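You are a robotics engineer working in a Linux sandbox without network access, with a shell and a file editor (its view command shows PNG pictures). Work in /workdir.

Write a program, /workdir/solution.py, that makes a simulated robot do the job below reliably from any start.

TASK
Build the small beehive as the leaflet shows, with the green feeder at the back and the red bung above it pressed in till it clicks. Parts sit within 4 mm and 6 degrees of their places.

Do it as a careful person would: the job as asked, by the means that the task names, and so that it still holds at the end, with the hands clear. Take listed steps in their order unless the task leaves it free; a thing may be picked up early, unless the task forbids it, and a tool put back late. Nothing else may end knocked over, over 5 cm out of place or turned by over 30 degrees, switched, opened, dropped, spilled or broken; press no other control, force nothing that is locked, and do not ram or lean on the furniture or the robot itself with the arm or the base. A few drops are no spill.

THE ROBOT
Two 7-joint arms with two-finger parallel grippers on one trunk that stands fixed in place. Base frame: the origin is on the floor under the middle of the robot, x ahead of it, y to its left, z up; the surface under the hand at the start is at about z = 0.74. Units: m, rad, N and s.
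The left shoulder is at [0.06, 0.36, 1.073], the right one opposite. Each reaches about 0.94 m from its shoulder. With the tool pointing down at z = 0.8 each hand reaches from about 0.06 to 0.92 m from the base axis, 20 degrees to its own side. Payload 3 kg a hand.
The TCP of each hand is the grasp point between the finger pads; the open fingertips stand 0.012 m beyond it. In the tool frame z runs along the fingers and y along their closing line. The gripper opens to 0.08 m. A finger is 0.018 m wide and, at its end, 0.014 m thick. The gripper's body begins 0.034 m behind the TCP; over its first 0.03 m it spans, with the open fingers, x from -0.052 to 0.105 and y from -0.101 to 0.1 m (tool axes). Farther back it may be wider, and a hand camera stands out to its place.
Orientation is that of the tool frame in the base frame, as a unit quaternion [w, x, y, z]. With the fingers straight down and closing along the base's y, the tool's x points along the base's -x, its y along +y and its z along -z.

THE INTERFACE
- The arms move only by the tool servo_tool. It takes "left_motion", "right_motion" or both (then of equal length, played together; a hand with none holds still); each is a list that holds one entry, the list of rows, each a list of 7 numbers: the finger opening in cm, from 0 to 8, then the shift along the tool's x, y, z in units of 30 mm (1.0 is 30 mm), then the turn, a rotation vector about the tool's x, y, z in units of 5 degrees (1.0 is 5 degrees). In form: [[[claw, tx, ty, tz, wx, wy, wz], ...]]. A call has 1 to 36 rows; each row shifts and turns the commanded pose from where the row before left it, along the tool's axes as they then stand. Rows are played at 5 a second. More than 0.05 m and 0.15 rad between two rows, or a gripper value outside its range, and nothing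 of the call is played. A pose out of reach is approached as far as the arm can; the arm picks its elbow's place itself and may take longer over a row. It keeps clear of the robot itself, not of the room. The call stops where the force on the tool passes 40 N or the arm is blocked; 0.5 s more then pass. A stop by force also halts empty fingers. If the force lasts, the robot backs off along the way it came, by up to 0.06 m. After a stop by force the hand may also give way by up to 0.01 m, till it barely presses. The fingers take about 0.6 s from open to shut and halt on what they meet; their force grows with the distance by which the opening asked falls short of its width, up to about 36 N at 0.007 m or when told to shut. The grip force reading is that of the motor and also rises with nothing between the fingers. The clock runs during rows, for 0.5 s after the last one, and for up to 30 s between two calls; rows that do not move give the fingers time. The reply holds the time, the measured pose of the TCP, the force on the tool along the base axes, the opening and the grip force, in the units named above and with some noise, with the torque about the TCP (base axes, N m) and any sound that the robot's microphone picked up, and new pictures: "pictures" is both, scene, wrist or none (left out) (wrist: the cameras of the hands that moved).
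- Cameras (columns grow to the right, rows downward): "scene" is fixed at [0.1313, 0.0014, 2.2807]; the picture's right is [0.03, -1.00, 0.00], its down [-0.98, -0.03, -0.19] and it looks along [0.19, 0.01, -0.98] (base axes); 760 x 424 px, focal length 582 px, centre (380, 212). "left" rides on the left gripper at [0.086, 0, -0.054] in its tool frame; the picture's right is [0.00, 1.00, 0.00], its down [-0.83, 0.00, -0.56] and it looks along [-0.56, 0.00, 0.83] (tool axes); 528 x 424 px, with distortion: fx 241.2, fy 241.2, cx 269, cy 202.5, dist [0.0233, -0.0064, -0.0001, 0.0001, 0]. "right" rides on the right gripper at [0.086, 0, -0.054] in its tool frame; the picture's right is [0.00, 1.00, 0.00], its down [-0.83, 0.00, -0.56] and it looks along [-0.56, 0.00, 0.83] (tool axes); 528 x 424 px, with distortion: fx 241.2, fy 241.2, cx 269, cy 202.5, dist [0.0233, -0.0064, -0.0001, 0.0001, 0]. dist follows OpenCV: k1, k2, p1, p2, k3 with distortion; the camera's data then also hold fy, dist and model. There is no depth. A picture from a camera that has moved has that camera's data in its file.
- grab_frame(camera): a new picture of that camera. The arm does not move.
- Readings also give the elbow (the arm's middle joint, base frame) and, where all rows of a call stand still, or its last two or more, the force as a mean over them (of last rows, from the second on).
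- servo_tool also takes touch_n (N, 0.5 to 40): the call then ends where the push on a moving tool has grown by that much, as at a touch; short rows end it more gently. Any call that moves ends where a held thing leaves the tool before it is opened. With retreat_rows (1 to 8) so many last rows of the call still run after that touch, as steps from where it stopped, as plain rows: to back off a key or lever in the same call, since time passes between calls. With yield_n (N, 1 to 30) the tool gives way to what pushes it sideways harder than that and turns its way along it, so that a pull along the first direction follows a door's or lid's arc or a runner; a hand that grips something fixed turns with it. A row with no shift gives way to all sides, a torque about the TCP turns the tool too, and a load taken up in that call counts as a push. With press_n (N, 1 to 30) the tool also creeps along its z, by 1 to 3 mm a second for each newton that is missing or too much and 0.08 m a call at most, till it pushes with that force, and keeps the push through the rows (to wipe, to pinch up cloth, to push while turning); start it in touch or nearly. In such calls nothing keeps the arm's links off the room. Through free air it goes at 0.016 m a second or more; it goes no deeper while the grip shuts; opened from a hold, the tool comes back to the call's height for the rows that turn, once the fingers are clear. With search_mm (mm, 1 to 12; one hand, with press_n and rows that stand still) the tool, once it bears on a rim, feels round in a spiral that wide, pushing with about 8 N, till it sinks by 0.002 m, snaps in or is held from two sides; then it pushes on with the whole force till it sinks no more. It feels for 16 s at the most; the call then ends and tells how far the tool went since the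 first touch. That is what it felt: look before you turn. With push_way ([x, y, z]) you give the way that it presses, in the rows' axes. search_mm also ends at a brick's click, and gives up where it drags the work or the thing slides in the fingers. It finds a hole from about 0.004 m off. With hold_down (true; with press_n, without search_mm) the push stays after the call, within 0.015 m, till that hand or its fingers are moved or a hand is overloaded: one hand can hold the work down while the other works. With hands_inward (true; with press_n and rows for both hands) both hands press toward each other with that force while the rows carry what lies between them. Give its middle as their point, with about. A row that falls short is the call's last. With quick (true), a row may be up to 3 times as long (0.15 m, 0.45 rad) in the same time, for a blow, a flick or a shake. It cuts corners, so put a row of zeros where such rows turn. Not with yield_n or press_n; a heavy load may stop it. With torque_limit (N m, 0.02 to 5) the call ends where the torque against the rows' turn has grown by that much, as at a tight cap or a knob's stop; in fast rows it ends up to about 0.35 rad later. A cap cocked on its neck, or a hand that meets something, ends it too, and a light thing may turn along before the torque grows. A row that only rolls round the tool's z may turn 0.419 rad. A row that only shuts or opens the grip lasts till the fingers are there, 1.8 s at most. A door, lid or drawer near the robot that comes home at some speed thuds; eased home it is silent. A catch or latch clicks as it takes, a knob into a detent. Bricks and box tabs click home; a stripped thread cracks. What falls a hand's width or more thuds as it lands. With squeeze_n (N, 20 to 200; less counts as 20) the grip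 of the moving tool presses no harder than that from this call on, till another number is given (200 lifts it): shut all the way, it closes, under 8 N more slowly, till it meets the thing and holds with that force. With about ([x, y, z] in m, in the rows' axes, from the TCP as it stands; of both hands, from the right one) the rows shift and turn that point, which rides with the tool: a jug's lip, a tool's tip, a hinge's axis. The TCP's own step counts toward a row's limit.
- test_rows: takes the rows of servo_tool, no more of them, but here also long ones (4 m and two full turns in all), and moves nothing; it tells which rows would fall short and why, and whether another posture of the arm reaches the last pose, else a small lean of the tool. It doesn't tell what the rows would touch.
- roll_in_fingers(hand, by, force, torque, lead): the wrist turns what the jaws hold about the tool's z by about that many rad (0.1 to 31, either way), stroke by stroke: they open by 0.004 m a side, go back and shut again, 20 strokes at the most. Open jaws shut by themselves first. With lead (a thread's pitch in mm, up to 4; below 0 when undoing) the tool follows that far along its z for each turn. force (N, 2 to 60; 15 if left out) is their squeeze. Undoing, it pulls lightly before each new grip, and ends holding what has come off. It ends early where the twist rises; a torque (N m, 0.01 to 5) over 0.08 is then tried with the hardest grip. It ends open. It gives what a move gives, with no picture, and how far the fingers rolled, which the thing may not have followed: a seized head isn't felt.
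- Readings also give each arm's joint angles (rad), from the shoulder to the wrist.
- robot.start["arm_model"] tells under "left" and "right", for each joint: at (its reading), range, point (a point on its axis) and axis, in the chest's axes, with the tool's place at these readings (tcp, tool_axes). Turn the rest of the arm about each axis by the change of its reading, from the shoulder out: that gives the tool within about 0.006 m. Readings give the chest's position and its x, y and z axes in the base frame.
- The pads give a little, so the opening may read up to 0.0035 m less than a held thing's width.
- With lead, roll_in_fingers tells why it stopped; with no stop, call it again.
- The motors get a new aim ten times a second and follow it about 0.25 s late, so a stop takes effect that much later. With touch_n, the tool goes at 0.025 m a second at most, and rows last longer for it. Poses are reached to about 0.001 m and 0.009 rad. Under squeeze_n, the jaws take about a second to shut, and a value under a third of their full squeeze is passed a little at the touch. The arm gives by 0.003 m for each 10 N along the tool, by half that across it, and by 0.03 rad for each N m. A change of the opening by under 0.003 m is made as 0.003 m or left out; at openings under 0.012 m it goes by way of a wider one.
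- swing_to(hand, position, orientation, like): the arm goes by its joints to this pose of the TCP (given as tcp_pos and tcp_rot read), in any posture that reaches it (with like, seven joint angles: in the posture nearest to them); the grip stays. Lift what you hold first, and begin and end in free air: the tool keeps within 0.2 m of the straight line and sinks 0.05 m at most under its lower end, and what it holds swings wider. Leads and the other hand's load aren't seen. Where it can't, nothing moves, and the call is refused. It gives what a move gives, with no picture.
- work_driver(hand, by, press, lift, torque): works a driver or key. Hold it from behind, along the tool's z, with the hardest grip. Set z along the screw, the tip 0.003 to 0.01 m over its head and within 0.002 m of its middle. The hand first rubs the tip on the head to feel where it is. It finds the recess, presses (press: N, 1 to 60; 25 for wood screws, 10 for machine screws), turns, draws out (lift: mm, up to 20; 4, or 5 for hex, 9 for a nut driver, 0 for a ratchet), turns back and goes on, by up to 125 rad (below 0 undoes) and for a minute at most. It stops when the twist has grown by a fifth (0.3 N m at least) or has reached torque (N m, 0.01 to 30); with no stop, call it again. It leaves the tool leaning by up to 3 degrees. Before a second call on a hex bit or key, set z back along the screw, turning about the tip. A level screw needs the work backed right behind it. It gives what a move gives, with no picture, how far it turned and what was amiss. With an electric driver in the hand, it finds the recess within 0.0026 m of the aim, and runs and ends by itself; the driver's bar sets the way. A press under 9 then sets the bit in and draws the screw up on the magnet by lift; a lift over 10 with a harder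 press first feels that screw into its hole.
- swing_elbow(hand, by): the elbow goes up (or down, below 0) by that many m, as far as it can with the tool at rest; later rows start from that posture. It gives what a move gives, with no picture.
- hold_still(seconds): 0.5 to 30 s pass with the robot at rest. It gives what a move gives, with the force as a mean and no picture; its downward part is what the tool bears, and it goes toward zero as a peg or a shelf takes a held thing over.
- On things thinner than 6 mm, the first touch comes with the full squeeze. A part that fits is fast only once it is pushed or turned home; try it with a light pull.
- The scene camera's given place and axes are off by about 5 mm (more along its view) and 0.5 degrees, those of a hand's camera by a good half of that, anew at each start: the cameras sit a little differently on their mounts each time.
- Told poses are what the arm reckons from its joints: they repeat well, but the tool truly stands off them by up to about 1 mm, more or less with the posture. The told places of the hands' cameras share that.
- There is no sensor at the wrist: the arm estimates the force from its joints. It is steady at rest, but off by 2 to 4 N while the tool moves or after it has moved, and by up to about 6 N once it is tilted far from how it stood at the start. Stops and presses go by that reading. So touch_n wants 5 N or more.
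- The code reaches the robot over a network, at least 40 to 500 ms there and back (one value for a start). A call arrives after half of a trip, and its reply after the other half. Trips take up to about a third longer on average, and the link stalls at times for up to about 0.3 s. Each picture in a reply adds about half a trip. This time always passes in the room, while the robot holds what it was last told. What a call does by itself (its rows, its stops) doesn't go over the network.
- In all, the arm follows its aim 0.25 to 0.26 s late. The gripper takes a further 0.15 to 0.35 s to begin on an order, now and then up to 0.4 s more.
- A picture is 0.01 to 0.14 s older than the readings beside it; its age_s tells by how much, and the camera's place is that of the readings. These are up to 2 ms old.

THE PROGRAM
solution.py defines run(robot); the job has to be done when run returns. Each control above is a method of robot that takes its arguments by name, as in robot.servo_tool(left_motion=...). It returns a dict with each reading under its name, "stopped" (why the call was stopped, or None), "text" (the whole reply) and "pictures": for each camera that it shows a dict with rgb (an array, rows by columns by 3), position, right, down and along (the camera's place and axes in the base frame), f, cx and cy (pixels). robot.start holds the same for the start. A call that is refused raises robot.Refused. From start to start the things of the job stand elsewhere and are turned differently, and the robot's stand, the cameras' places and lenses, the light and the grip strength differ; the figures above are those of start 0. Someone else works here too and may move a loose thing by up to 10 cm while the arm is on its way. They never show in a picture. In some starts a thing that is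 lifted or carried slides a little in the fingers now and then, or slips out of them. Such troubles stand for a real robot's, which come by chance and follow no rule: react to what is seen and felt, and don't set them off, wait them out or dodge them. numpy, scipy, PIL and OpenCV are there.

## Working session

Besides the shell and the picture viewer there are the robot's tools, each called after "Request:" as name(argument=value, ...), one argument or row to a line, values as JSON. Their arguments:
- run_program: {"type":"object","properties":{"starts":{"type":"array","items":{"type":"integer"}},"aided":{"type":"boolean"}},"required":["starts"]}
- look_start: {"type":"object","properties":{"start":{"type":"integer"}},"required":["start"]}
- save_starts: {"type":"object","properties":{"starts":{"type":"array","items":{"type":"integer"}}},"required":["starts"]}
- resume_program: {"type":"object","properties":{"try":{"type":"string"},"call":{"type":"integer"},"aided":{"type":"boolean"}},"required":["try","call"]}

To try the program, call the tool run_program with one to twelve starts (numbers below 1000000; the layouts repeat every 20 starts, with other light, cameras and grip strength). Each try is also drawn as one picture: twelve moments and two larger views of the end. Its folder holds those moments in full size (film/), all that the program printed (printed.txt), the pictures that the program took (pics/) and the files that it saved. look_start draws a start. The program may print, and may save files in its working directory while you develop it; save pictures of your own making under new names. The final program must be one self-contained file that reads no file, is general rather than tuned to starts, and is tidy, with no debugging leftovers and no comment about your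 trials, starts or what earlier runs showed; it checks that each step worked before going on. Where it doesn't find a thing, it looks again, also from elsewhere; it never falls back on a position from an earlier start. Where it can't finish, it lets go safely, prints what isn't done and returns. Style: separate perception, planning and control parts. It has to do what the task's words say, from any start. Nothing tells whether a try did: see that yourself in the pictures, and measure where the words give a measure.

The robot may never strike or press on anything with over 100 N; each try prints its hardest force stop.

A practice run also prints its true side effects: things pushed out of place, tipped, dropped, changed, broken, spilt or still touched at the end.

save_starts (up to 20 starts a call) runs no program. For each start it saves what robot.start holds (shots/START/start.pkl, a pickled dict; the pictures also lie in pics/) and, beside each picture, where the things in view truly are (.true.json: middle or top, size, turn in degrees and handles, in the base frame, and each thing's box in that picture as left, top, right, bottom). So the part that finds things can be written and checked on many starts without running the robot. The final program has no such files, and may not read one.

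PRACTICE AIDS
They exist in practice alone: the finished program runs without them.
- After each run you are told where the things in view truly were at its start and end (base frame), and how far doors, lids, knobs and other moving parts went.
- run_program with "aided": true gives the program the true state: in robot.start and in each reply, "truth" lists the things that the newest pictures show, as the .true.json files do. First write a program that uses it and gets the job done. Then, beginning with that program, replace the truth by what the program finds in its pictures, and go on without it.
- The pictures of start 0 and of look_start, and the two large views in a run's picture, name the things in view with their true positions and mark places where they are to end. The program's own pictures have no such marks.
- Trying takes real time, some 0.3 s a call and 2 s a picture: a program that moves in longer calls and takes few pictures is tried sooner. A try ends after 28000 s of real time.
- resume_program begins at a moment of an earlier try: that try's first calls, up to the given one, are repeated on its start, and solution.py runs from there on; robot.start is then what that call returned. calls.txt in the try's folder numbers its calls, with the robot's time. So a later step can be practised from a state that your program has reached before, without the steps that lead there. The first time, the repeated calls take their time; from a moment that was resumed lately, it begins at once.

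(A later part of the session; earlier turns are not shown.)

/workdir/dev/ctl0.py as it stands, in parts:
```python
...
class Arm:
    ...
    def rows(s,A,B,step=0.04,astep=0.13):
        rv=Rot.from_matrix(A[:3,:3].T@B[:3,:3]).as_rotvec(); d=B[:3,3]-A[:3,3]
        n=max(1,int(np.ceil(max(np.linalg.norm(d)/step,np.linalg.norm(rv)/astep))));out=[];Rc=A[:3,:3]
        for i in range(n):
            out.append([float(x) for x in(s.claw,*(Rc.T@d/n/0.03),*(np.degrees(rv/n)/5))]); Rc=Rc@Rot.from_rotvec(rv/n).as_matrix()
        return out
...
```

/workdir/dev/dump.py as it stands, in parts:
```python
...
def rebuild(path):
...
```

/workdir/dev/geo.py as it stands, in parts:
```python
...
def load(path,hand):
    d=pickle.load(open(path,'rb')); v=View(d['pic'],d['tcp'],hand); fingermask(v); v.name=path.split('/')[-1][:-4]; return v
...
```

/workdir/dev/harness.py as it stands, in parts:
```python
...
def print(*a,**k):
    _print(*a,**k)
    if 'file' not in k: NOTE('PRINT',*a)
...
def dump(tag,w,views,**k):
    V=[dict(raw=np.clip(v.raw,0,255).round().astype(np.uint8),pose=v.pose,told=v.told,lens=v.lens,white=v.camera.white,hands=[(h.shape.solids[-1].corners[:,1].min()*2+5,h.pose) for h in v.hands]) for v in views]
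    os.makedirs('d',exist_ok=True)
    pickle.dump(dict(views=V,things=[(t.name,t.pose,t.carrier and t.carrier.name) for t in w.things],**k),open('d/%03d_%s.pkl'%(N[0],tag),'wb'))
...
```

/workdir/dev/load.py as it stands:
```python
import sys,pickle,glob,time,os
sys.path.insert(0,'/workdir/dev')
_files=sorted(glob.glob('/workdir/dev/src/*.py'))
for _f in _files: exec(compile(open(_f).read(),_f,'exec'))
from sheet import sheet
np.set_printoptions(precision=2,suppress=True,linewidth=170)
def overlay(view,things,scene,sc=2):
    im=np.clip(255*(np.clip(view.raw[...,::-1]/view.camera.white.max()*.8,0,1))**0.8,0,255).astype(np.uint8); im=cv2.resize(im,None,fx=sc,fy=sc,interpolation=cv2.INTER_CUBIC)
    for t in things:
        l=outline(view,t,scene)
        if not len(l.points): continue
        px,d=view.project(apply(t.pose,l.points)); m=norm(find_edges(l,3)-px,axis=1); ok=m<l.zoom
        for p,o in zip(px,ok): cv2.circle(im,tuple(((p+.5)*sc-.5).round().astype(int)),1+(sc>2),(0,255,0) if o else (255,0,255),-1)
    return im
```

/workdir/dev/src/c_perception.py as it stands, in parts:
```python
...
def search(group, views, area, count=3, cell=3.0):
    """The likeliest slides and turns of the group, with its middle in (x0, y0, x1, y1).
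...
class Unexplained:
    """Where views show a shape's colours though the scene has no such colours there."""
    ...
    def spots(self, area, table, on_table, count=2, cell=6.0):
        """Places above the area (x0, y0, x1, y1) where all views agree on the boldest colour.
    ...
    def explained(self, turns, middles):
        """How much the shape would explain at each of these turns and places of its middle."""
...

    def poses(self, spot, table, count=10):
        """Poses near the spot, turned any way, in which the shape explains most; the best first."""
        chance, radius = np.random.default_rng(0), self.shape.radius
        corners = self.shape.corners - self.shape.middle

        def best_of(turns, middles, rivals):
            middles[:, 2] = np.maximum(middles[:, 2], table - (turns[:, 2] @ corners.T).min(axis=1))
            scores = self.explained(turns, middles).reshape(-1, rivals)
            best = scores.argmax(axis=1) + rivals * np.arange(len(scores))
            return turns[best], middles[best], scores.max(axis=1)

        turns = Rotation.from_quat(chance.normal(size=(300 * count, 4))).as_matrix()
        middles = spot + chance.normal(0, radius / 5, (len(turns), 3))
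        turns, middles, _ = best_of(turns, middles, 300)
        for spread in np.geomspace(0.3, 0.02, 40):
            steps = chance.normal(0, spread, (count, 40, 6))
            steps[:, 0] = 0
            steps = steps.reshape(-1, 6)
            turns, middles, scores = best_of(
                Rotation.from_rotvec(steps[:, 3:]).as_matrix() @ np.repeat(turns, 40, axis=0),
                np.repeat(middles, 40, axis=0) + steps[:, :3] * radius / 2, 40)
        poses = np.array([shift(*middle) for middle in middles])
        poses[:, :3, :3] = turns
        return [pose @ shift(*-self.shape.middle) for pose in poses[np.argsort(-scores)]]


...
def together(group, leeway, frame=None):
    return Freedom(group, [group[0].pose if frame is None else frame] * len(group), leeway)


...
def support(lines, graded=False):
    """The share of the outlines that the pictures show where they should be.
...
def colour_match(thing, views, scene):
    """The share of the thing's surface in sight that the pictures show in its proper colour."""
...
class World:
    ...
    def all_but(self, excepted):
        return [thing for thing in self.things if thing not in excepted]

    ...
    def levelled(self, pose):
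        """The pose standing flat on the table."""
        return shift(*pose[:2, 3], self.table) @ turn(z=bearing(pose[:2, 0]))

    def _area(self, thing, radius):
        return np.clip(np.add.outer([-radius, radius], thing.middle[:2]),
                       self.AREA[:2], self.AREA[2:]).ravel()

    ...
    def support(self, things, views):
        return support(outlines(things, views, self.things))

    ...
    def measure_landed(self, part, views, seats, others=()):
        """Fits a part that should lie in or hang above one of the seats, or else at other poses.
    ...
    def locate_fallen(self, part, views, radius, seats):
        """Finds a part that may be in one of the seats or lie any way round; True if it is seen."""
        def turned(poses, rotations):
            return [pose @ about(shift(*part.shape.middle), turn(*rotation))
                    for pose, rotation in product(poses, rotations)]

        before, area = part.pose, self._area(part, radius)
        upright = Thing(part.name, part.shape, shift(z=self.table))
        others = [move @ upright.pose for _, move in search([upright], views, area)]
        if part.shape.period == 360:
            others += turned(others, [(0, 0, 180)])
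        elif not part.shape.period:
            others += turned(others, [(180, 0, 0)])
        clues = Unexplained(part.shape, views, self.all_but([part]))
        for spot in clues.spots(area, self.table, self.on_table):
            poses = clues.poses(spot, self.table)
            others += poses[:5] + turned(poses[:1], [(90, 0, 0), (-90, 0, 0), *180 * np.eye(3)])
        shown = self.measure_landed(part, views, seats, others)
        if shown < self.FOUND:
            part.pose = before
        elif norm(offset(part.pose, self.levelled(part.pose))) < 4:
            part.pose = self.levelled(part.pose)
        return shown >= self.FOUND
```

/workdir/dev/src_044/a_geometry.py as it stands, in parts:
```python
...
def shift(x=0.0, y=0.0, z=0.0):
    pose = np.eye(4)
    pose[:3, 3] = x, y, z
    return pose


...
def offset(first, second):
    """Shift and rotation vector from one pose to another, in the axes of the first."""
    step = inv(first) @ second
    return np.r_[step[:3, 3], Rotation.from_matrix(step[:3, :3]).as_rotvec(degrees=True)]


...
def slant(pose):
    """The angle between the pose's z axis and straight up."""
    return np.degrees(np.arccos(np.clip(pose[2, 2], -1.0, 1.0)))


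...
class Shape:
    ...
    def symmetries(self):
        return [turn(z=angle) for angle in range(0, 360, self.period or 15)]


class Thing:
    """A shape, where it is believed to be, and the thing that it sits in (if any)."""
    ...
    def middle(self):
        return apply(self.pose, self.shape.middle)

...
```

```bash
cd /workdir/dev; cat > b_make.py <<'E'
import sys; __name__='x'
exec(open('/workdir/dev/dump.py').read())
out=[]
for run in sorted(glob.glob('../runs/0[234]*')):
    fs=sorted(glob.glob(run+'/d/*_fallen.pkl')); rows=[]
    for f in fs:
        try: w,V,t,d=rebuild(f)
        except Exception as e: continue
        if not d.get('args'): continue
        rows.append((f,w,V,t,d,t.pose))
    seen=[]
    for k,(f,w,V,t,d,p) in enumerate(rows):
        best=None
        for f2,_,_,t2,d2,p2 in rows[k:k+6]:
            if t2.name!=t.name: continue
            t.pose=p2; fit(w.things,V,[together([t],[2]*6,shift(*t.middle))]); s,c=w.support([t],V),colour_match(t,V,w.things)
            if s>.42 and c>.7 and (not best or s*c>best[0]*best[1]): best=(s,c,t.pose)
        if not best: continue
        t.pose=best[2]
        if any(norm((x-t.pose)[:3,3])<8 and norm((x-t.pose)[2,:3])<.2 for x in d['args'][1]): continue
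        key=(t.name,*(t.middle//15))
        if seen.count(key)>=3: continue
        seen.append(key); out.append((f,t.pose)); print(f[8:],t.name,len(V),'%.2f %.2f'%best[:2],t.middle,round(slant(t.pose)),flush=True)
pickle.dump(out,open('bench.pkl','wb'))
E
time python b_make.py 2>&1 | tail -100
```

```text
020_start0/d/081_fallen.pkl body 3 0.78 0.85 [631.12 211.58 852.19] 0
020_start0/d/179_fallen.pkl comb frame 3 0.83 0.99 [459.51  95.85 747.83] 89
020_start0/d/303_fallen.pkl crown board 3 0.86 0.99 [342.79  63.38 750.9 ] 1
020_start1/d/075_fallen.pkl body 3 0.76 0.88 [804.29 365.58 796.83] 0
020_start1/d/096_fallen.pkl body 3 0.90 0.99 [718.88 383.89 811.97] 90
020_start13/d/130_fallen.pkl feeder 3 0.72 0.96 [611.31 400.26 747.57] 90
020_start14/d/131_fallen.pkl comb frame 3 0.87 0.96 [600.47 404.   745.8 ] 88
020_start14/d/354_fallen.pkl crown board 3 0.96 0.99 [477.41 -69.93 751.45] 0
020_start14/d/404_fallen.pkl bung 3 0.88 0.88 [627.01  80.84 749.46] 0
020_start15/d/052_fallen.pkl entrance block 3 0.96 0.92 [440.53 403.99 747.39] 1
020_start15/d/087_fallen.pkl entrance block 3 0.92 0.96 [582.48  37.85 786.69] 95
020_start15/d/205_fallen.pkl comb frame 3 0.90 0.97 [768.16 132.59 746.19] 88
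020_start16/d/054_fallen.pkl entrance block 3 0.90 0.97 [569.71  51.73 776.11] 1
020_start16/d/255_fallen.pkl comb frame 3 0.68 0.92 [631.24  22.14 893.12] 27
020_start16/d/332_fallen.pkl comb frame 3 0.74 0.95 [584.02 163.86 762.82] 87
020_start18/d/080_fallen.pkl body 3 0.72 0.92 [771.06 205.73 819.59] 18
020_start18/d/184_fallen.pkl comb frame 3 0.89 0.88 [530.18 210.48 794.11] 0
020_start18/d/321_fallen.pkl comb frame 3 0.66 0.90 [678.88 163.45 783.56] 2
020_start2/d/082_fallen.pkl body 3 0.77 0.80 [671.89 252.61 818.2 ] 20
020_start2/d/180_fallen.pkl comb frame 3 0.79 0.96 [520.91 275.72 842.72] 95
020_start2/d/365_fallen.pkl queen cage 3 0.89 0.92 [401.27  -0.53 751.02] 83
020_start2/d/392_fallen.pkl queen cage 3 0.91 0.95 [535.51 -49.25 750.71] 85
020_start5/d/110_fallen.pkl feeder 3 0.85 0.76 [621.94 281.73 782.99] 0
020_start6/d/052_fallen.pkl entrance block 3 0.89 0.83 [628.05 424.44 746.87] 0
020_start6/d/115_fallen.pkl entrance block 3 0.85 0.96 [460.82  37.86 789.69] 93
020_start6/d/133_fallen.pkl entrance block 3 0.85 0.95 [458.08  37.88 789.12] 93
020_start6/d/154_fallen.pkl entrance block 3 0.85 0.95 [456.33  38.14 788.57] 93
020_start6/d/362_fallen.pkl comb frame 3 0.81 0.94 [491.69  63.58 903.73] 89
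020_start6/d/426_fallen.pkl comb frame 3 0.82 0.94 [544.19 172.65 747.95] 85
020_start7/d/111_fallen.pkl feeder 3 0.70 0.86 [405.29 185.67 848.62] 36
020_start7/d/258_fallen.pkl crown board 3 0.89 0.99 [ 430.8  -188.68  764.68] 9
020_start9/d/135_fallen.pkl comb frame 3 0.81 0.88 [426.78 437.68 793.06] 3
020_start9/d/160_fallen.pkl comb frame 3 0.84 0.96 [586.9  342.15 746.57] 90
020_start9/d/301_fallen.pkl comb frame 3 0.88 0.95 [432.61 404.17 752.77] 89
021_start113/d/052_fallen.pkl entrance block 3 0.95 0.91 [533.29 606.99 747.86] 1
021_start113/d/378_fallen.pkl roof 3 0.77 1.00 [655.88 -16.68 780.77] 0
021_start119/d/230_fallen.pkl crown board 3 0.86 1.00 [ 439.84 -103.89  750.39] 0
025_start13/d/149_fallen.pkl feeder 3 0.95 0.97 [705.37 454.95 746.94] 90
025_start13/d/162_fallen.pkl feeder 3 0.91 0.96 [762.62 510.64 746.88] 89
025_start13/d/175_fallen.pkl feeder 3 0.95 0.97 [806.32 534.33 747.33] 89
027_start5/d/129_fallen.pkl feeder 3 0.93 0.74 [728.99 387.64 782.94] 0
028_start6/d/459_fallen.pkl comb frame 3 0.95 0.98 [672.31 249.89 746.37] 89
029_start14/d/805_fallen.pkl bung 3 0.72 0.90 [628.45  75.06 753.03] 36
029_start14/d/815_fallen.pkl bung 3 0.88 0.90 [629.27  75.93 752.32] 36
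029_start14/d/906_fallen.pkl bung 3 0.82 0.95 [623.96 152.83 902.04] 22
030_start18/d/340_fallen.pkl comb frame 3 0.80 0.96 [693.78 204.41 747.4 ] 88
030_start18/d/353_fallen.pkl comb frame 3 0.91 0.98 [748.57 292.27 747.4 ] 89
032_start16/d/362_fallen.pkl comb frame 3 0.81 0.97 [584.09 309.17 751.62] 89
034_start200/d/354_fallen.pkl roof 3 0.82 1.00 [ 622.19 -161.31  780.77] 0
034_start204/d/201_fallen.pkl comb frame 3 0.57 0.93 [444.16 137.35 798.59] 81
034_start204/d/233_fallen.pkl comb frame 15 0.54 0.87 [444.6  134.65 798.58] 81
034_start204/d/244_fallen.pkl comb frame 3 0.59 0.89 [445.03 134.57 798.99] 80
034_start204/d/276_fallen.pkl comb frame 15 0.54 0.87 [444.68 134.5  798.51] 81
035_start207/d/137_fallen.pkl comb frame 3 0.69 0.92 [586.75  -5.28 893.53] 27
035_start209/d/053_fallen.pkl entrance block 3 0.77 0.99 [507.47 190.54 790.73] 14
035_start209/d/073_fallen.pkl entrance block 3 0.79 0.99 [507.63 190.49 791.07] 14
035_start209/d/080_fallen.pkl entrance block 3 0.80 0.99 [507.47 190.35 790.7 ] 14
035_start209/d/183_fallen.pkl comb frame 3 0.73 0.88 [647.31 168.45 855.54] 9
035_start209/d/276_fallen.pkl comb frame 3 0.79 0.95 [374.11 291.5  747.18] 89
035_start209/d/373_fallen.pkl bung 3 0.94 0.96 [660.44 121.79 904.76] 0
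035_start212/d/054_fallen.pkl entrance block 3 0.94 0.95 [692.71 425.47 748.14] 0
035_start212/d/067_fallen.pkl entrance block 3 0.94 0.95 [695.92 446.03 748.39] 0
035_start212/d/189_fallen.pkl comb frame 3 0.71 0.81 [591.47 204.51 783.06] 159
035_start213/d/067_fallen.pkl entrance block 3 0.86 0.97 [634.91 212.87 784.46] 91
035_start213/d/350_fallen.pkl bung 3 0.54 0.81 [695.33 114.64 753.43] 87
035_start213/d/376_fallen.pkl bung 3 0.89 0.71 [695.25 113.9  753.28] 86
035_start213/d/401_fallen.pkl bung 3 0.82 0.92 [695.37 115.07 753.15] 87
035_start214/d/053_fallen.pkl entrance block 3 0.77 0.94 [477.66 231.02 792.13] 35
035_start214/d/092_fallen.pkl entrance block 3 0.79 0.99 [476.48 230.78 793.03] 90
035_start214/d/101_fallen.pkl entrance block 3 0.79 0.99 [476.63 231.04 790.59] 91
035_start214/d/280_fallen.pkl comb frame 3 0.93 0.98 [611.62 438.11 747.24] 89
035_start215/d/084_fallen.pkl body 3 0.85 0.73 [614.06  46.84 850.84] 6
035_start215/d/138_fallen.pkl feeder 3 0.67 0.84 [551.97 110.65 782.09] 19
035_start216/d/083_fallen.pkl body 3 0.77 0.91 [738.15 175.99 822.67] 25
035_start216/d/185_fallen.pkl comb frame 3 0.55 0.86 [543.71 267.97 787.23] 157
035_start216/d/210_fallen.pkl comb frame 3 0.64 0.83 [689.31 265.44 786.62] 149
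035_start216/d/235_fallen.pkl comb frame 3 0.66 0.89 [550.96 312.86 750.18] 86
035_start217/d/083_fallen.pkl body 3 0.73 0.87 [703.53 209.68 829.21] 17
035_start217/d/186_fallen.pkl comb frame 3 0.60 0.95 [542.99 257.88 799.67] 82
035_start217/d/226_fallen.pkl comb frame 3 0.60 0.94 [616.32 138.38 901.95] 32
035_start217/d/397_fallen.pkl queen cage 3 0.93 0.94 [542.17  11.16 749.25] 83
035_start217/d/411_fallen.pkl queen cage 3 0.89 0.91 [495.45 -25.95 751.09] 79
035_start217/d/589_fallen.pkl queen cage 3 0.81 0.98 [648.49  81.81 906.21] 75
039_start220/d/058_fallen.pkl entrance block 3 0.95 0.93 [567.79 563.94 748.04] 1
039_start224/d/380_fallen.pkl roof 3 0.84 1.00 [ 525.59 -310.62  781.03] 0
039_start237/d/239_fallen.pkl crown board 3 0.96 1.00 [534.45 -84.53 749.96] 0
043_start307/d/008_fallen.pkl bung 3 0.90 0.82 [ 351.67 -557.85  748.2 ] 179
044_start307/d/020_fallen.pkl bung 3 0.69 0.92 [627.1  -27.26 900.51] 5
044_start307/d/028_fallen.pkl bung 3 0.90 0.88 [627.06 -27.9  903.97] 178
044_start307/d/054_fallen.pkl bung 3 0.88 0.85 [627.56 -27.54 904.62] 178
real	3m17.694s
user	3m14.284s
sys	0m1.866s
```

```bash
cd /workdir/dev; cat > b_run.py <<'E'
import sys; _a=sys.argv[1:]; __name__='x'
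exec(open('/workdir/dev/dump.py').read())
if len(_a)>2: exec(open(_a[2]).read())
B=pickle.load(open('bench.pkl','rb'))[int(_a[0])::int(_a[1])]; ok=0; T=0
for f,true in B:
    w,V,t,d=rebuild(f); run=os.path.dirname(f); st=sorted(glob.glob(run+'/*_state_*.pkl')); u=pickle.load(open(st[0],'rb'))['outline'] if st else None
    w.usable=u if u is not None and getattr(u,'dtype',0)==bool and u.shape==(276,164) else np.ones((276,164),bool)
    t.pose=true; m=t.middle; s0=w.support([t],V); t.pose=d['before'][d['i']]; t0=time.process_time(); r=w.locate_fallen(t,V,*d['args']); T+=time.process_time()-t0
    a=min(norm(offset(true@s,t.pose)[3:]) for s in t.shape.symmetries())
    if r and norm(t.middle-m)<4 and a<10: ok+=1
    else: print(f[8:],t.name,m,round(slant(true)),'%.2f'%s0,'->',r,t.middle-m,round(a),'%.2f %.2f'%(w.support([t],V),colour_match(t,V,w.things)),flush=True)
print(ok,'of',len(B),'time %.0f'%T)
E
(python b_run.py 0 2 > /tmp/a.txt 2>&1 &) ; timeout 575 python b_run.py 1 2 > /tmp/b.txt 2>&1; sleep 4; cat /tmp/a.txt /tmp/b.txt
```

```text
020_start18/d/184_fallen.pkl comb frame [530.18 210.48 794.11] 0 0.89 -> True [148.87 -45.27 -11.11] 18 0.25 0.82
020_start6/d/115_fallen.pkl entrance block [460.82  37.86 789.69] 93 0.85 -> True [ 0.95  0.08 -1.01] 94 0.73 0.97
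029_start14/d/805_fallen.pkl bung [628.45  75.06 753.03] 36 0.72 -> True [ 0.84  1.1  -2.93] 37 0.56 0.86
034_start204/d/276_fallen.pkl comb frame [444.68 134.5  798.51] 81 0.54 -> False [-60.7   -1.82 163.25] 104 0.05 0.26
035_start209/d/080_fallen.pkl entrance block [507.47 190.35 790.7 ] 14 0.80 -> True [0.71 0.1  0.18] 46 0.61 0.98
035_start214/d/092_fallen.pkl entrance block [476.48 230.78 793.03] 90 0.79 -> True [1.24 0.2  0.35] 60 0.53 1.00
035_start216/d/185_fallen.pkl comb frame [543.71 267.97 787.23] 157 0.55 -> False [  88.42 -166.51  173.8 ] 157 0.06 0.23
020_start6/d/133_fallen.pkl entrance block [458.08  37.88 789.12] 93 0.85 -> True [ 0.87  0.2  -0.61] 94 0.76 0.93
020_start9/d/135_fallen.pkl comb frame [426.78 437.68 793.06] 3 0.81 -> True [  67.89 -174.89  -13.85] 32 0.74 0.96
029_start14/d/815_fallen.pkl bung [629.27  75.93 752.32] 36 0.88 -> True [-2.16  0.66  1.37] 63 0.87 0.91
034_start204/d/201_fallen.pkl comb frame [444.16 137.35 798.59] 81 0.57 -> False [-60.17  -4.67 163.18] 105 0.03 0.27
034_start204/d/244_fallen.pkl comb frame [445.03 134.57 798.99] 80 0.59 -> False [-61.05  -1.89 162.77] 103 0.04 0.28
035_start209/d/073_fallen.pkl entrance block [507.63 190.49 791.07] 14 0.79 -> True [ 2.57  0.42 -2.23] 47 0.67 0.96
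035_start214/d/053_fallen.pkl entrance block [477.66 231.02 792.13] 35 0.77 -> True [ 0.23 -0.26  0.25] 10 0.74 0.96
035_start217/d/226_fallen.pkl comb frame [616.32 138.38 901.95] 32 0.60 -> False [ -1.16 -22.75  41.23] 38 0.08 0.55
044_start307/d/020_fallen.pkl bung [627.1  -27.26 900.51] 5 0.69 -> True [-13.3   -3.76  10.75] 66 0.56 0.82
36 of 45 time 319
```

```bash
cd /workdir/dev; cat /tmp/a.txt | tail -2; cat > /tmp/t2.py <<'E'
import sys; __name__='x'
exec(open('/workdir/dev/dump.py').read())
B=dict(pickle.load(open('bench.pkl','rb')))
for f in ['034_start204/d/201','034_start204/d/244','035_start216/d/185','035_start217/d/226','020_start18/d/184']:
    f=f'../runs/{f}_fallen.pkl'
    w,V,t,d=rebuild(f); t.pose=true=B[f]; m=t.middle
    print(f,len(V),'%.2f %.2f'%(w.support([t],V),colour_match(t,V,w.things)),m)
    w.usable=np.ones((276,164),bool); t.pose=d['before'][d['i']]
    c=Unexplained(t.shape,V,w.all_but([t])); print('  true expl',c.explained(true[None,:3,:3],m[None]))
    for spot in c.spots(w._area(t,d['args'][0]),w.table,w.on_table):
        if norm(spot-m)>80: print('  far spot',spot); continue
        P=c.poses(spot,w.table,20); print('  spot',spot-m)
        for p in P:
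            t.pose=p; o=min((offset(true@s,p) for s in t.shape.symmetries()),key=lambda o:norm(o[3:])); e=c.explained(p[None,:3,:3],t.middle[None]); dm=t.middle-m; cm=colour_match(t,V,w.things); intr=any(map(t.intrudes,w.all_but([t])))
            fit(w.things,V,[together([t],[2]*6,shift(*t.middle))]); s1=w.support([t],V); t.pose=p
            fit(w.things,V,[together([t],[4]*6,shift(*t.middle))],(12,8,8,4,2.5))
            print('     ',e.round(),dm.round(),o[3:].round(),'%.2f'%cm,intr,'%.2f %.2f'%(s1,w.support([t],V)))
E
python /tmp/t2.py
```

```text
035_start216/d/185_fallen.pkl comb frame [543.71 267.97 787.23] 157 0.55 -> False [  88.42 -166.51  173.8 ] 157 0.06 0.23
38 of 45 time 332
../runs/034_start204/d/201_fallen.pkl 3 0.57 0.93 [444.16 137.35 798.59]
  true expl [163.7]
  far spot [314.   256.68 782.  ]
  spot [ 19.84 -18.67 -52.59]
      [179.] [-4. -3. -8.] [-13. 103.  35.] 0.77 False 0.18 0.20
      [173.] [  1.  -2. -11.] [-10.  94.  32.] 0.77 False 0.18 0.22
      [172.] [ -7. -12. -14.] [ 30. -78.  44.] 0.76 True 0.06 0.19
      [172.] [ -5. -16. -12.] [ 34. -84.  45.] 0.77 True 0.12 0.14
      [172.] [ -4. -13. -11.] [ 31. -78.  46.] 0.74 True 0.07 0.18
      [171.] [ -6. -16. -18.] [ 37. -85.  47.] 0.78 True 0.12 0.15
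      [170.] [ -9. -14. -19.] [ 31. -80.  47.] 0.75 True 0.08 0.15
      [170.] [ -6. -14. -14.] [ 31. -80.  41.] 0.78 True 0.09 0.16
      [170.] [-11.  -4. -12.] [ 17. -63.  52.] 0.68 True 0.13 0.13
      [169.] [-12.  -2. -11.] [ 11. -69.  50.] 0.70 True 0.10 0.12
      [169.] [-11.  -3. -12.] [ 14. -67.  51.] 0.71 True 0.13 0.11
      [168.] [-11.  -3. -12.] [ 13. -68.  51.] 0.72 True 0.11 0.13
      [168.] [-0.  2.  1.] [-1.  1.  1.] 0.91 False 0.58 0.58
      [167.] [1. 2. 1.] [1. 1. 0.] 0.90 False 0.58 0.55
      [163.] [ -3.  -6. -21.] [ 15. -56.  64.] 0.68 True 0.12 0.10
      [149.] [ 10.  -6. -11.] [27. 59. 76.] 0.67 True 0.06 0.11
      [148.] [ 10.  -6. -13.] [25. 55. 76.] 0.66 True 0.07 0.06
      [147.] [10. -1. -4.] [-42.  71.  -5.] 0.68 False 0.18 0.14
      [145.] [  8.   1. -10.] [ 55. -18. -82.] 0.61 False 0.08 0.09
      [142.] [  1. -21.  -0.] [ 24. -10.  60.] 0.68 True 0.11 0.17
../runs/034_start204/d/244_fallen.pkl 3 0.59 0.89 [445.03 134.57 798.99]
  true expl [157.38]
  far spot [314.   256.68 782.  ]
  spot [ 12.97 -15.89 -52.99]
      [181.] [-5. -2. -7.] [-14. 102.  32.] 0.80 False 0.17 0.22
      [181.] [-5. -2. -7.] [-14. 101.  33.] 0.81 False 0.17 0.22
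      [178.] [ -4.  -0. -11.] [-14. 101.  35.] 0.81 False 0.16 0.22
      [172.] [-1.  4.  0.] [-1. -1.  4.] 0.92 False 0.57 0.58
      [171.] [-14.  -2. -15.] [ 21. -63.  58.] 0.67 True 0.11 0.14
      [170.] [-14.  -1. -15.] [ 21. -63.  60.] 0.66 True 0.12 0.15
      [170.] [-0.  4.  0.] [ 1. -1.  4.] 0.91 False 0.57 0.58
      [170.] [-13.  -0. -14.] [ 22. -62.  58.] 0.67 True 0.11 0.14
      [169.] [-11. -10. -13.] [ 31. -78.  45.] 0.72 True 0.08 0.19
      [169.] [ -6. -11. -11.] [ 29. -79.  45.] 0.77 True 0.11 0.17
      [168.] [ -9. -15. -13.] [ 40. -90.  50.] 0.73 True 0.10 0.16
      [167.] [ -9. -13. -19.] [ 40. -79.  56.] 0.72 True 0.10 0.14
      [167.] [ -8. -16. -14.] [ 41. -90.  52.] 0.75 True 0.08 0.19
      [167.] [-14.   1. -11.] [ 19. -64.  55.] 0.68 True 0.08 0.15
      [166.] [ -9. -17. -13.] [ 44. -86.  55.] 0.73 True 0.07 0.16
      [166.] [ -8. -11. -13.] [ 31. -89.  42.] 0.76 True 0.16 0.17
      [165.] [-11.   2. -12.] [ 14. -74.  55.] 0.70 True 0.09 0.13
      [150.] [ 4.  3. -4.] [-43.  65.   5.] 0.71 False 0.18 0.25
      [138.] [-8. -8.  3.] [ 1. 34. 48.] 0.58 True 0.07 0.10
      [131.] [  5. -21. -22.] [ 18. -33.  72.] 0.70 True 0.14 0.14
../runs/035_start216/d/185_fallen.pkl 3 0.55 0.86 [543.71 267.97 787.23]
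  true expl [144.31]
  far spot [552.13 267.46 944.  ]
  spot [ -9.58  11.49 -29.23]
      [154.] [1. 0. 2.] [ 0. -4. -0.] 0.86 False 0.50 0.49
      [149.] [-1.  2. -1.] [-1. -2.  5.] 0.86 False 0.38 0.38
      [149.] [ 1.  1. -2.] [ 0. -1.  3.] 0.86 False 0.40 0.36
      [148.] [-0.  1. -1.] [-1. -2.  4.] 0.86 False 0.58 0.32
      [147.] [-2.  0. -2.] [   4. -178.   -2.] 0.80 False 0.40 0.39
      [146.] [-1. -0.  7.] [-177.    1.    4.] 0.79 False 0.36 0.35
      [146.] [-3. -0.  0.] [-179.   -4.   -0.] 0.79 False 0.30 0.36
      [146.] [-3.  1.  1.] [ -2. 179.  -0.] 0.79 False 0.33 0.36
      [145.] [-0.  0. -4.] [178.   4.   2.] 0.81 False 0.30 0.40
      [145.] [-2.  5.  2.] [0. 4. 2.] 0.85 False 0.40 0.51
      [144.] [-3. -0.  5.] [ -2. 171.  -1.] 0.75 False 0.33 0.35
      [142.] [ 3.  3. -1.] [  5. 171.   9.] 0.82 False 0.33 0.34
      [141.] [-18.  -2. -23.] [51. -8.  0.] 0.70 True 0.25 0.23
      [139.] [-17.  -3. -16.] [40. -4.  3.] 0.67 True 0.21 0.29
      [137.] [-17.   4. -12.] [30. -5.  1.] 0.65 True 0.29 0.31
      [137.] [-14.  -3.  -9.] [28. -2.  1.] 0.63 True 0.28 0.32
      [136.] [-12.  -2.  -8.] [27. -5.  1.] 0.65 False 0.25 0.46
      [126.] [-10.   5.   7.] [  9. -97.  -3.] 0.64 False 0.19 0.17
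      [126.] [-7.  3. 12.] [   4. -107.   -5.] 0.68 False 0.26 0.40
      [125.] [-4. -4. 16.] [   6. -113.   -4.] 0.63 False 0.21 0.39
../runs/035_start217/d/226_fallen.pkl 3 0.60 0.94 [616.32 138.38 901.95]
  true expl [66.71]
  spot [-9.16 -0.75 42.05]
      [96.] [-1. 15. -9.] [-5. -3.  5.] 0.85 False 0.37 0.61
      [91.] [-14.   9. -37.] [-80.   8.  25.] 0.53 True 0.06 0.13
      [89.] [ -3.  -1. -18.] [  1. -85.   8.] 0.87 False 0.26 0.28
      [88.] [-3. -1. -5.] [  -2. -101.    8.] 0.78 False 0.22 0.35
      [86.] [ -2.   7. -12.] [ -4. -11.   5.] 0.89 False 0.62 0.61
      [86.] [-0. -2. -5.] [   1. -104.    6.] 0.79 False 0.23 0.36
      [84.] [-4.  2. -3.] [  5. -18.   6.] 0.85 False 0.42 0.61
      [82.] [-11.   2. -31.] [-38.  34.  39.] 0.57 False 0.17 0.22
      [82.] [ 2. -0. -7.] [ -0. -91.  10.] 0.79 False 0.17 0.23
      [81.] [-1. 10. -3.] [ 4. -7.  5.] 0.83 False 0.59 0.62
      [79.] [ -5.  -3. -15.] [   6. -104.    4.] 0.81 False 0.25 0.22
      [77.] [-15. -10. -55.] [99. 53. -4.] 0.48 True 0.06 0.04
      [77.] [-6. -0. -9.] [   6. -108.    0.] 0.89 False 0.18 0.22
      [71.] [  4.  10. -14.] [-30.  75.   2.] 0.49 False 0.11 0.10
      [71.] [ -3.  -4. -18.] [-4. 98.  9.] 0.83 False 0.25 0.30
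      [70.] [  6.  14. -21.] [-31.  76.   3.] 0.47 False 0.11 0.14
      [68.] [ 3.  7. -9.] [-30.  78.   2.] 0.49 False 0.13 0.12
      [61.] [  9.  17. -38.] [-30.  79.   4.] 0.48 False 0.10 0.11
      [61.] [ -0.  16. -34.] [  15. -167.   13.] 0.78 True 0.25 0.25
      [59.] [  8.   2. -14.] [  2. -91. -49.] 0.50 False 0.15 0.15
  spot [ -3.16  11.25 -35.95]
      [102.] [-14.  -3. -33.] [ 85. -10.  31.] 0.53 True 0.04 0.06
      [101.] [-11.   1. -36.] [-89.   9.  19.] 0.54 True 0.06 0.11
      [100.] [-20.  21. -31.] [ 73. -17.  35.] 0.58 True 0.10 0.17
      [100.] [-15.  14. -35.] [ 87. -20.  40.] 0.58 True 0.06 0.13
      [100.] [-15.  -9. -26.] [ 79. -16.  27.] 0.57 True 0.07 0.08
      [95.] [-22.   0. -32.] [ 67. -41.  25.] 0.57 True 0.10 0.12
      [93.] [  5. -18. -79.] [-71.  12.  39.] 0.43 True 0.03 0.08
      [92.] [ -7. -17. -39.] [-79.  12.  46.] 0.51 True 0.02 0.07
      [92.] [-19.  -8. -31.] [-46.  -6.  46.] 0.51 True 0.03 0.04
      [91.] [  4. -21. -65.] [-65.  10.  29.] 0.45 True 0.09 0.10
      [90.] [ -1. -14. -58.] [-90.  13.  32.] 0.45 True 0.08 0.13
      [90.] [ -3. -14. -45.] [-90.   6.  27.] 0.48 True 0.07 0.15
      [90.] [  3. -11. -70.] [-80.  17.  46.] 0.44 False 0.06 0.09
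      [90.] [-12.  -8. -35.] [-77.  13.  47.] 0.50 True 0.07 0.06
      [88.] [-15.  -4. -56.] [56. 43. 75.] 0.44 True 0.03 0.10
      [88.] [-20.  18. -38.] [103.  27.  -2.] 0.50 True 0.03 0.06
      [85.] [-4. -1. -3.] [ 5. -5.  7.] 0.88 False 0.59 0.62
      [81.] [-14.   7. -55.] [ 77. -28.  28.] 0.50 True 0.03 0.08
      [79.] [ -1.  -7. -51.] [-40.  18.  36.] 0.53 False 0.07 0.08
      [68.] [ -3. -10. -42.] [ 27. -90.   2.] 0.57 False 0.12 0.24
../runs/020_start18/d/184_fallen.pkl 3 0.89 0.88 [530.18 210.48 794.11]
  true expl [-1.11]
  far spot [698.67  22.16 842.  ]
  far spot [680.67 160.16 746.  ]
```

```bash
cd /workdir/dev; python - <<'E'
p='src/c_perception.py'; s=open(p).read()
old=s[s.index("        before, area = part.pose, self._area(part, radius)"):]
new='''        def colours_at(pose):
            part.pose = pose
            return colour_match(part, views, self.things)

        before, area = part.pose, self._area(part, radius)
        upright = Thing(part.name, part.shape, shift(z=self.table))
        others = [move @ upright.pose for _, move in search([upright], views, area)]
        if part.shape.period == 360:
            others += turned(others, [(0, 0, 180)])
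        elif not part.shape.period:
            others += turned(others, [(180, 0, 0)])
        clues = Unexplained(part.shape, views, self.all_but([part]))
        for spot in clues.spots(area, self.table, self.on_table):
            poses = clues.poses(spot, self.table)
            others += poses[:3] + sorted(poses[3:], key=colours_at)[-5:]
        self.measure_landed(part, views, seats, others)
        rolls = np.kron(np.c_[[0, 8, -8, 45, -45, 90, -90, 180]], np.eye(3))[2:]
        shown = self.measure_landed(part, views, seats, turned([part.pose], rolls))
        if shown < 0.45:
            part.pose = before
        elif norm(offset(part.pose, self.levelled(part.pose))) < 4:
            part.pose = self.levelled(part.pose)
        return shown >= 0.45
'''
s=s.replace(old,new).replace("def poses(self, spot, table, count=10):","def poses(self, spot, table, count=24):")
open(p,'w').write(s)
E
(python b_run.py 0 2 > /tmp/a.txt 2>&1 &) ; (python b_run.py 1 2 > /tmp/b.txt 2>&1 &); sleep 570; cat /tmp/a.txt /tmp/b.txt
```

```text
020_start18/d/184_fallen.pkl comb frame [530.18 210.48 794.11] 0 0.89 -> True [148.94 -45.16 -11.11] 18 0.22 0.80
029_start14/d/805_fallen.pkl bung [628.45  75.06 753.03] 36 0.72 -> True [ 0.84  1.1  -2.93] 37 0.56 0.86
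020_start6/d/052_fallen.pkl entrance block [628.05 424.44 746.87] 0 0.89 -> True [-0.01 -0.07 -0.25] 90 0.96 0.89
020_start9/d/135_fallen.pkl comb frame [426.78 437.68 793.06] 3 0.81 -> True [  67.89 -174.94  -13.91] 32 0.74 0.96
029_start14/d/815_fallen.pkl bung [629.27  75.93 752.32] 36 0.88 -> True [-1.89  1.92 -1.76] 32 0.92 0.92
034_start204/d/201_fallen.pkl comb frame [444.16 137.35 798.59] 81 0.57 -> False [-60.17  -4.67 163.18] 105 0.03 0.27
034_start204/d/244_fallen.pkl comb frame [445.03 134.57 798.99] 80 0.59 -> False [-61.05  -1.89 162.77] 103 0.04 0.28
```

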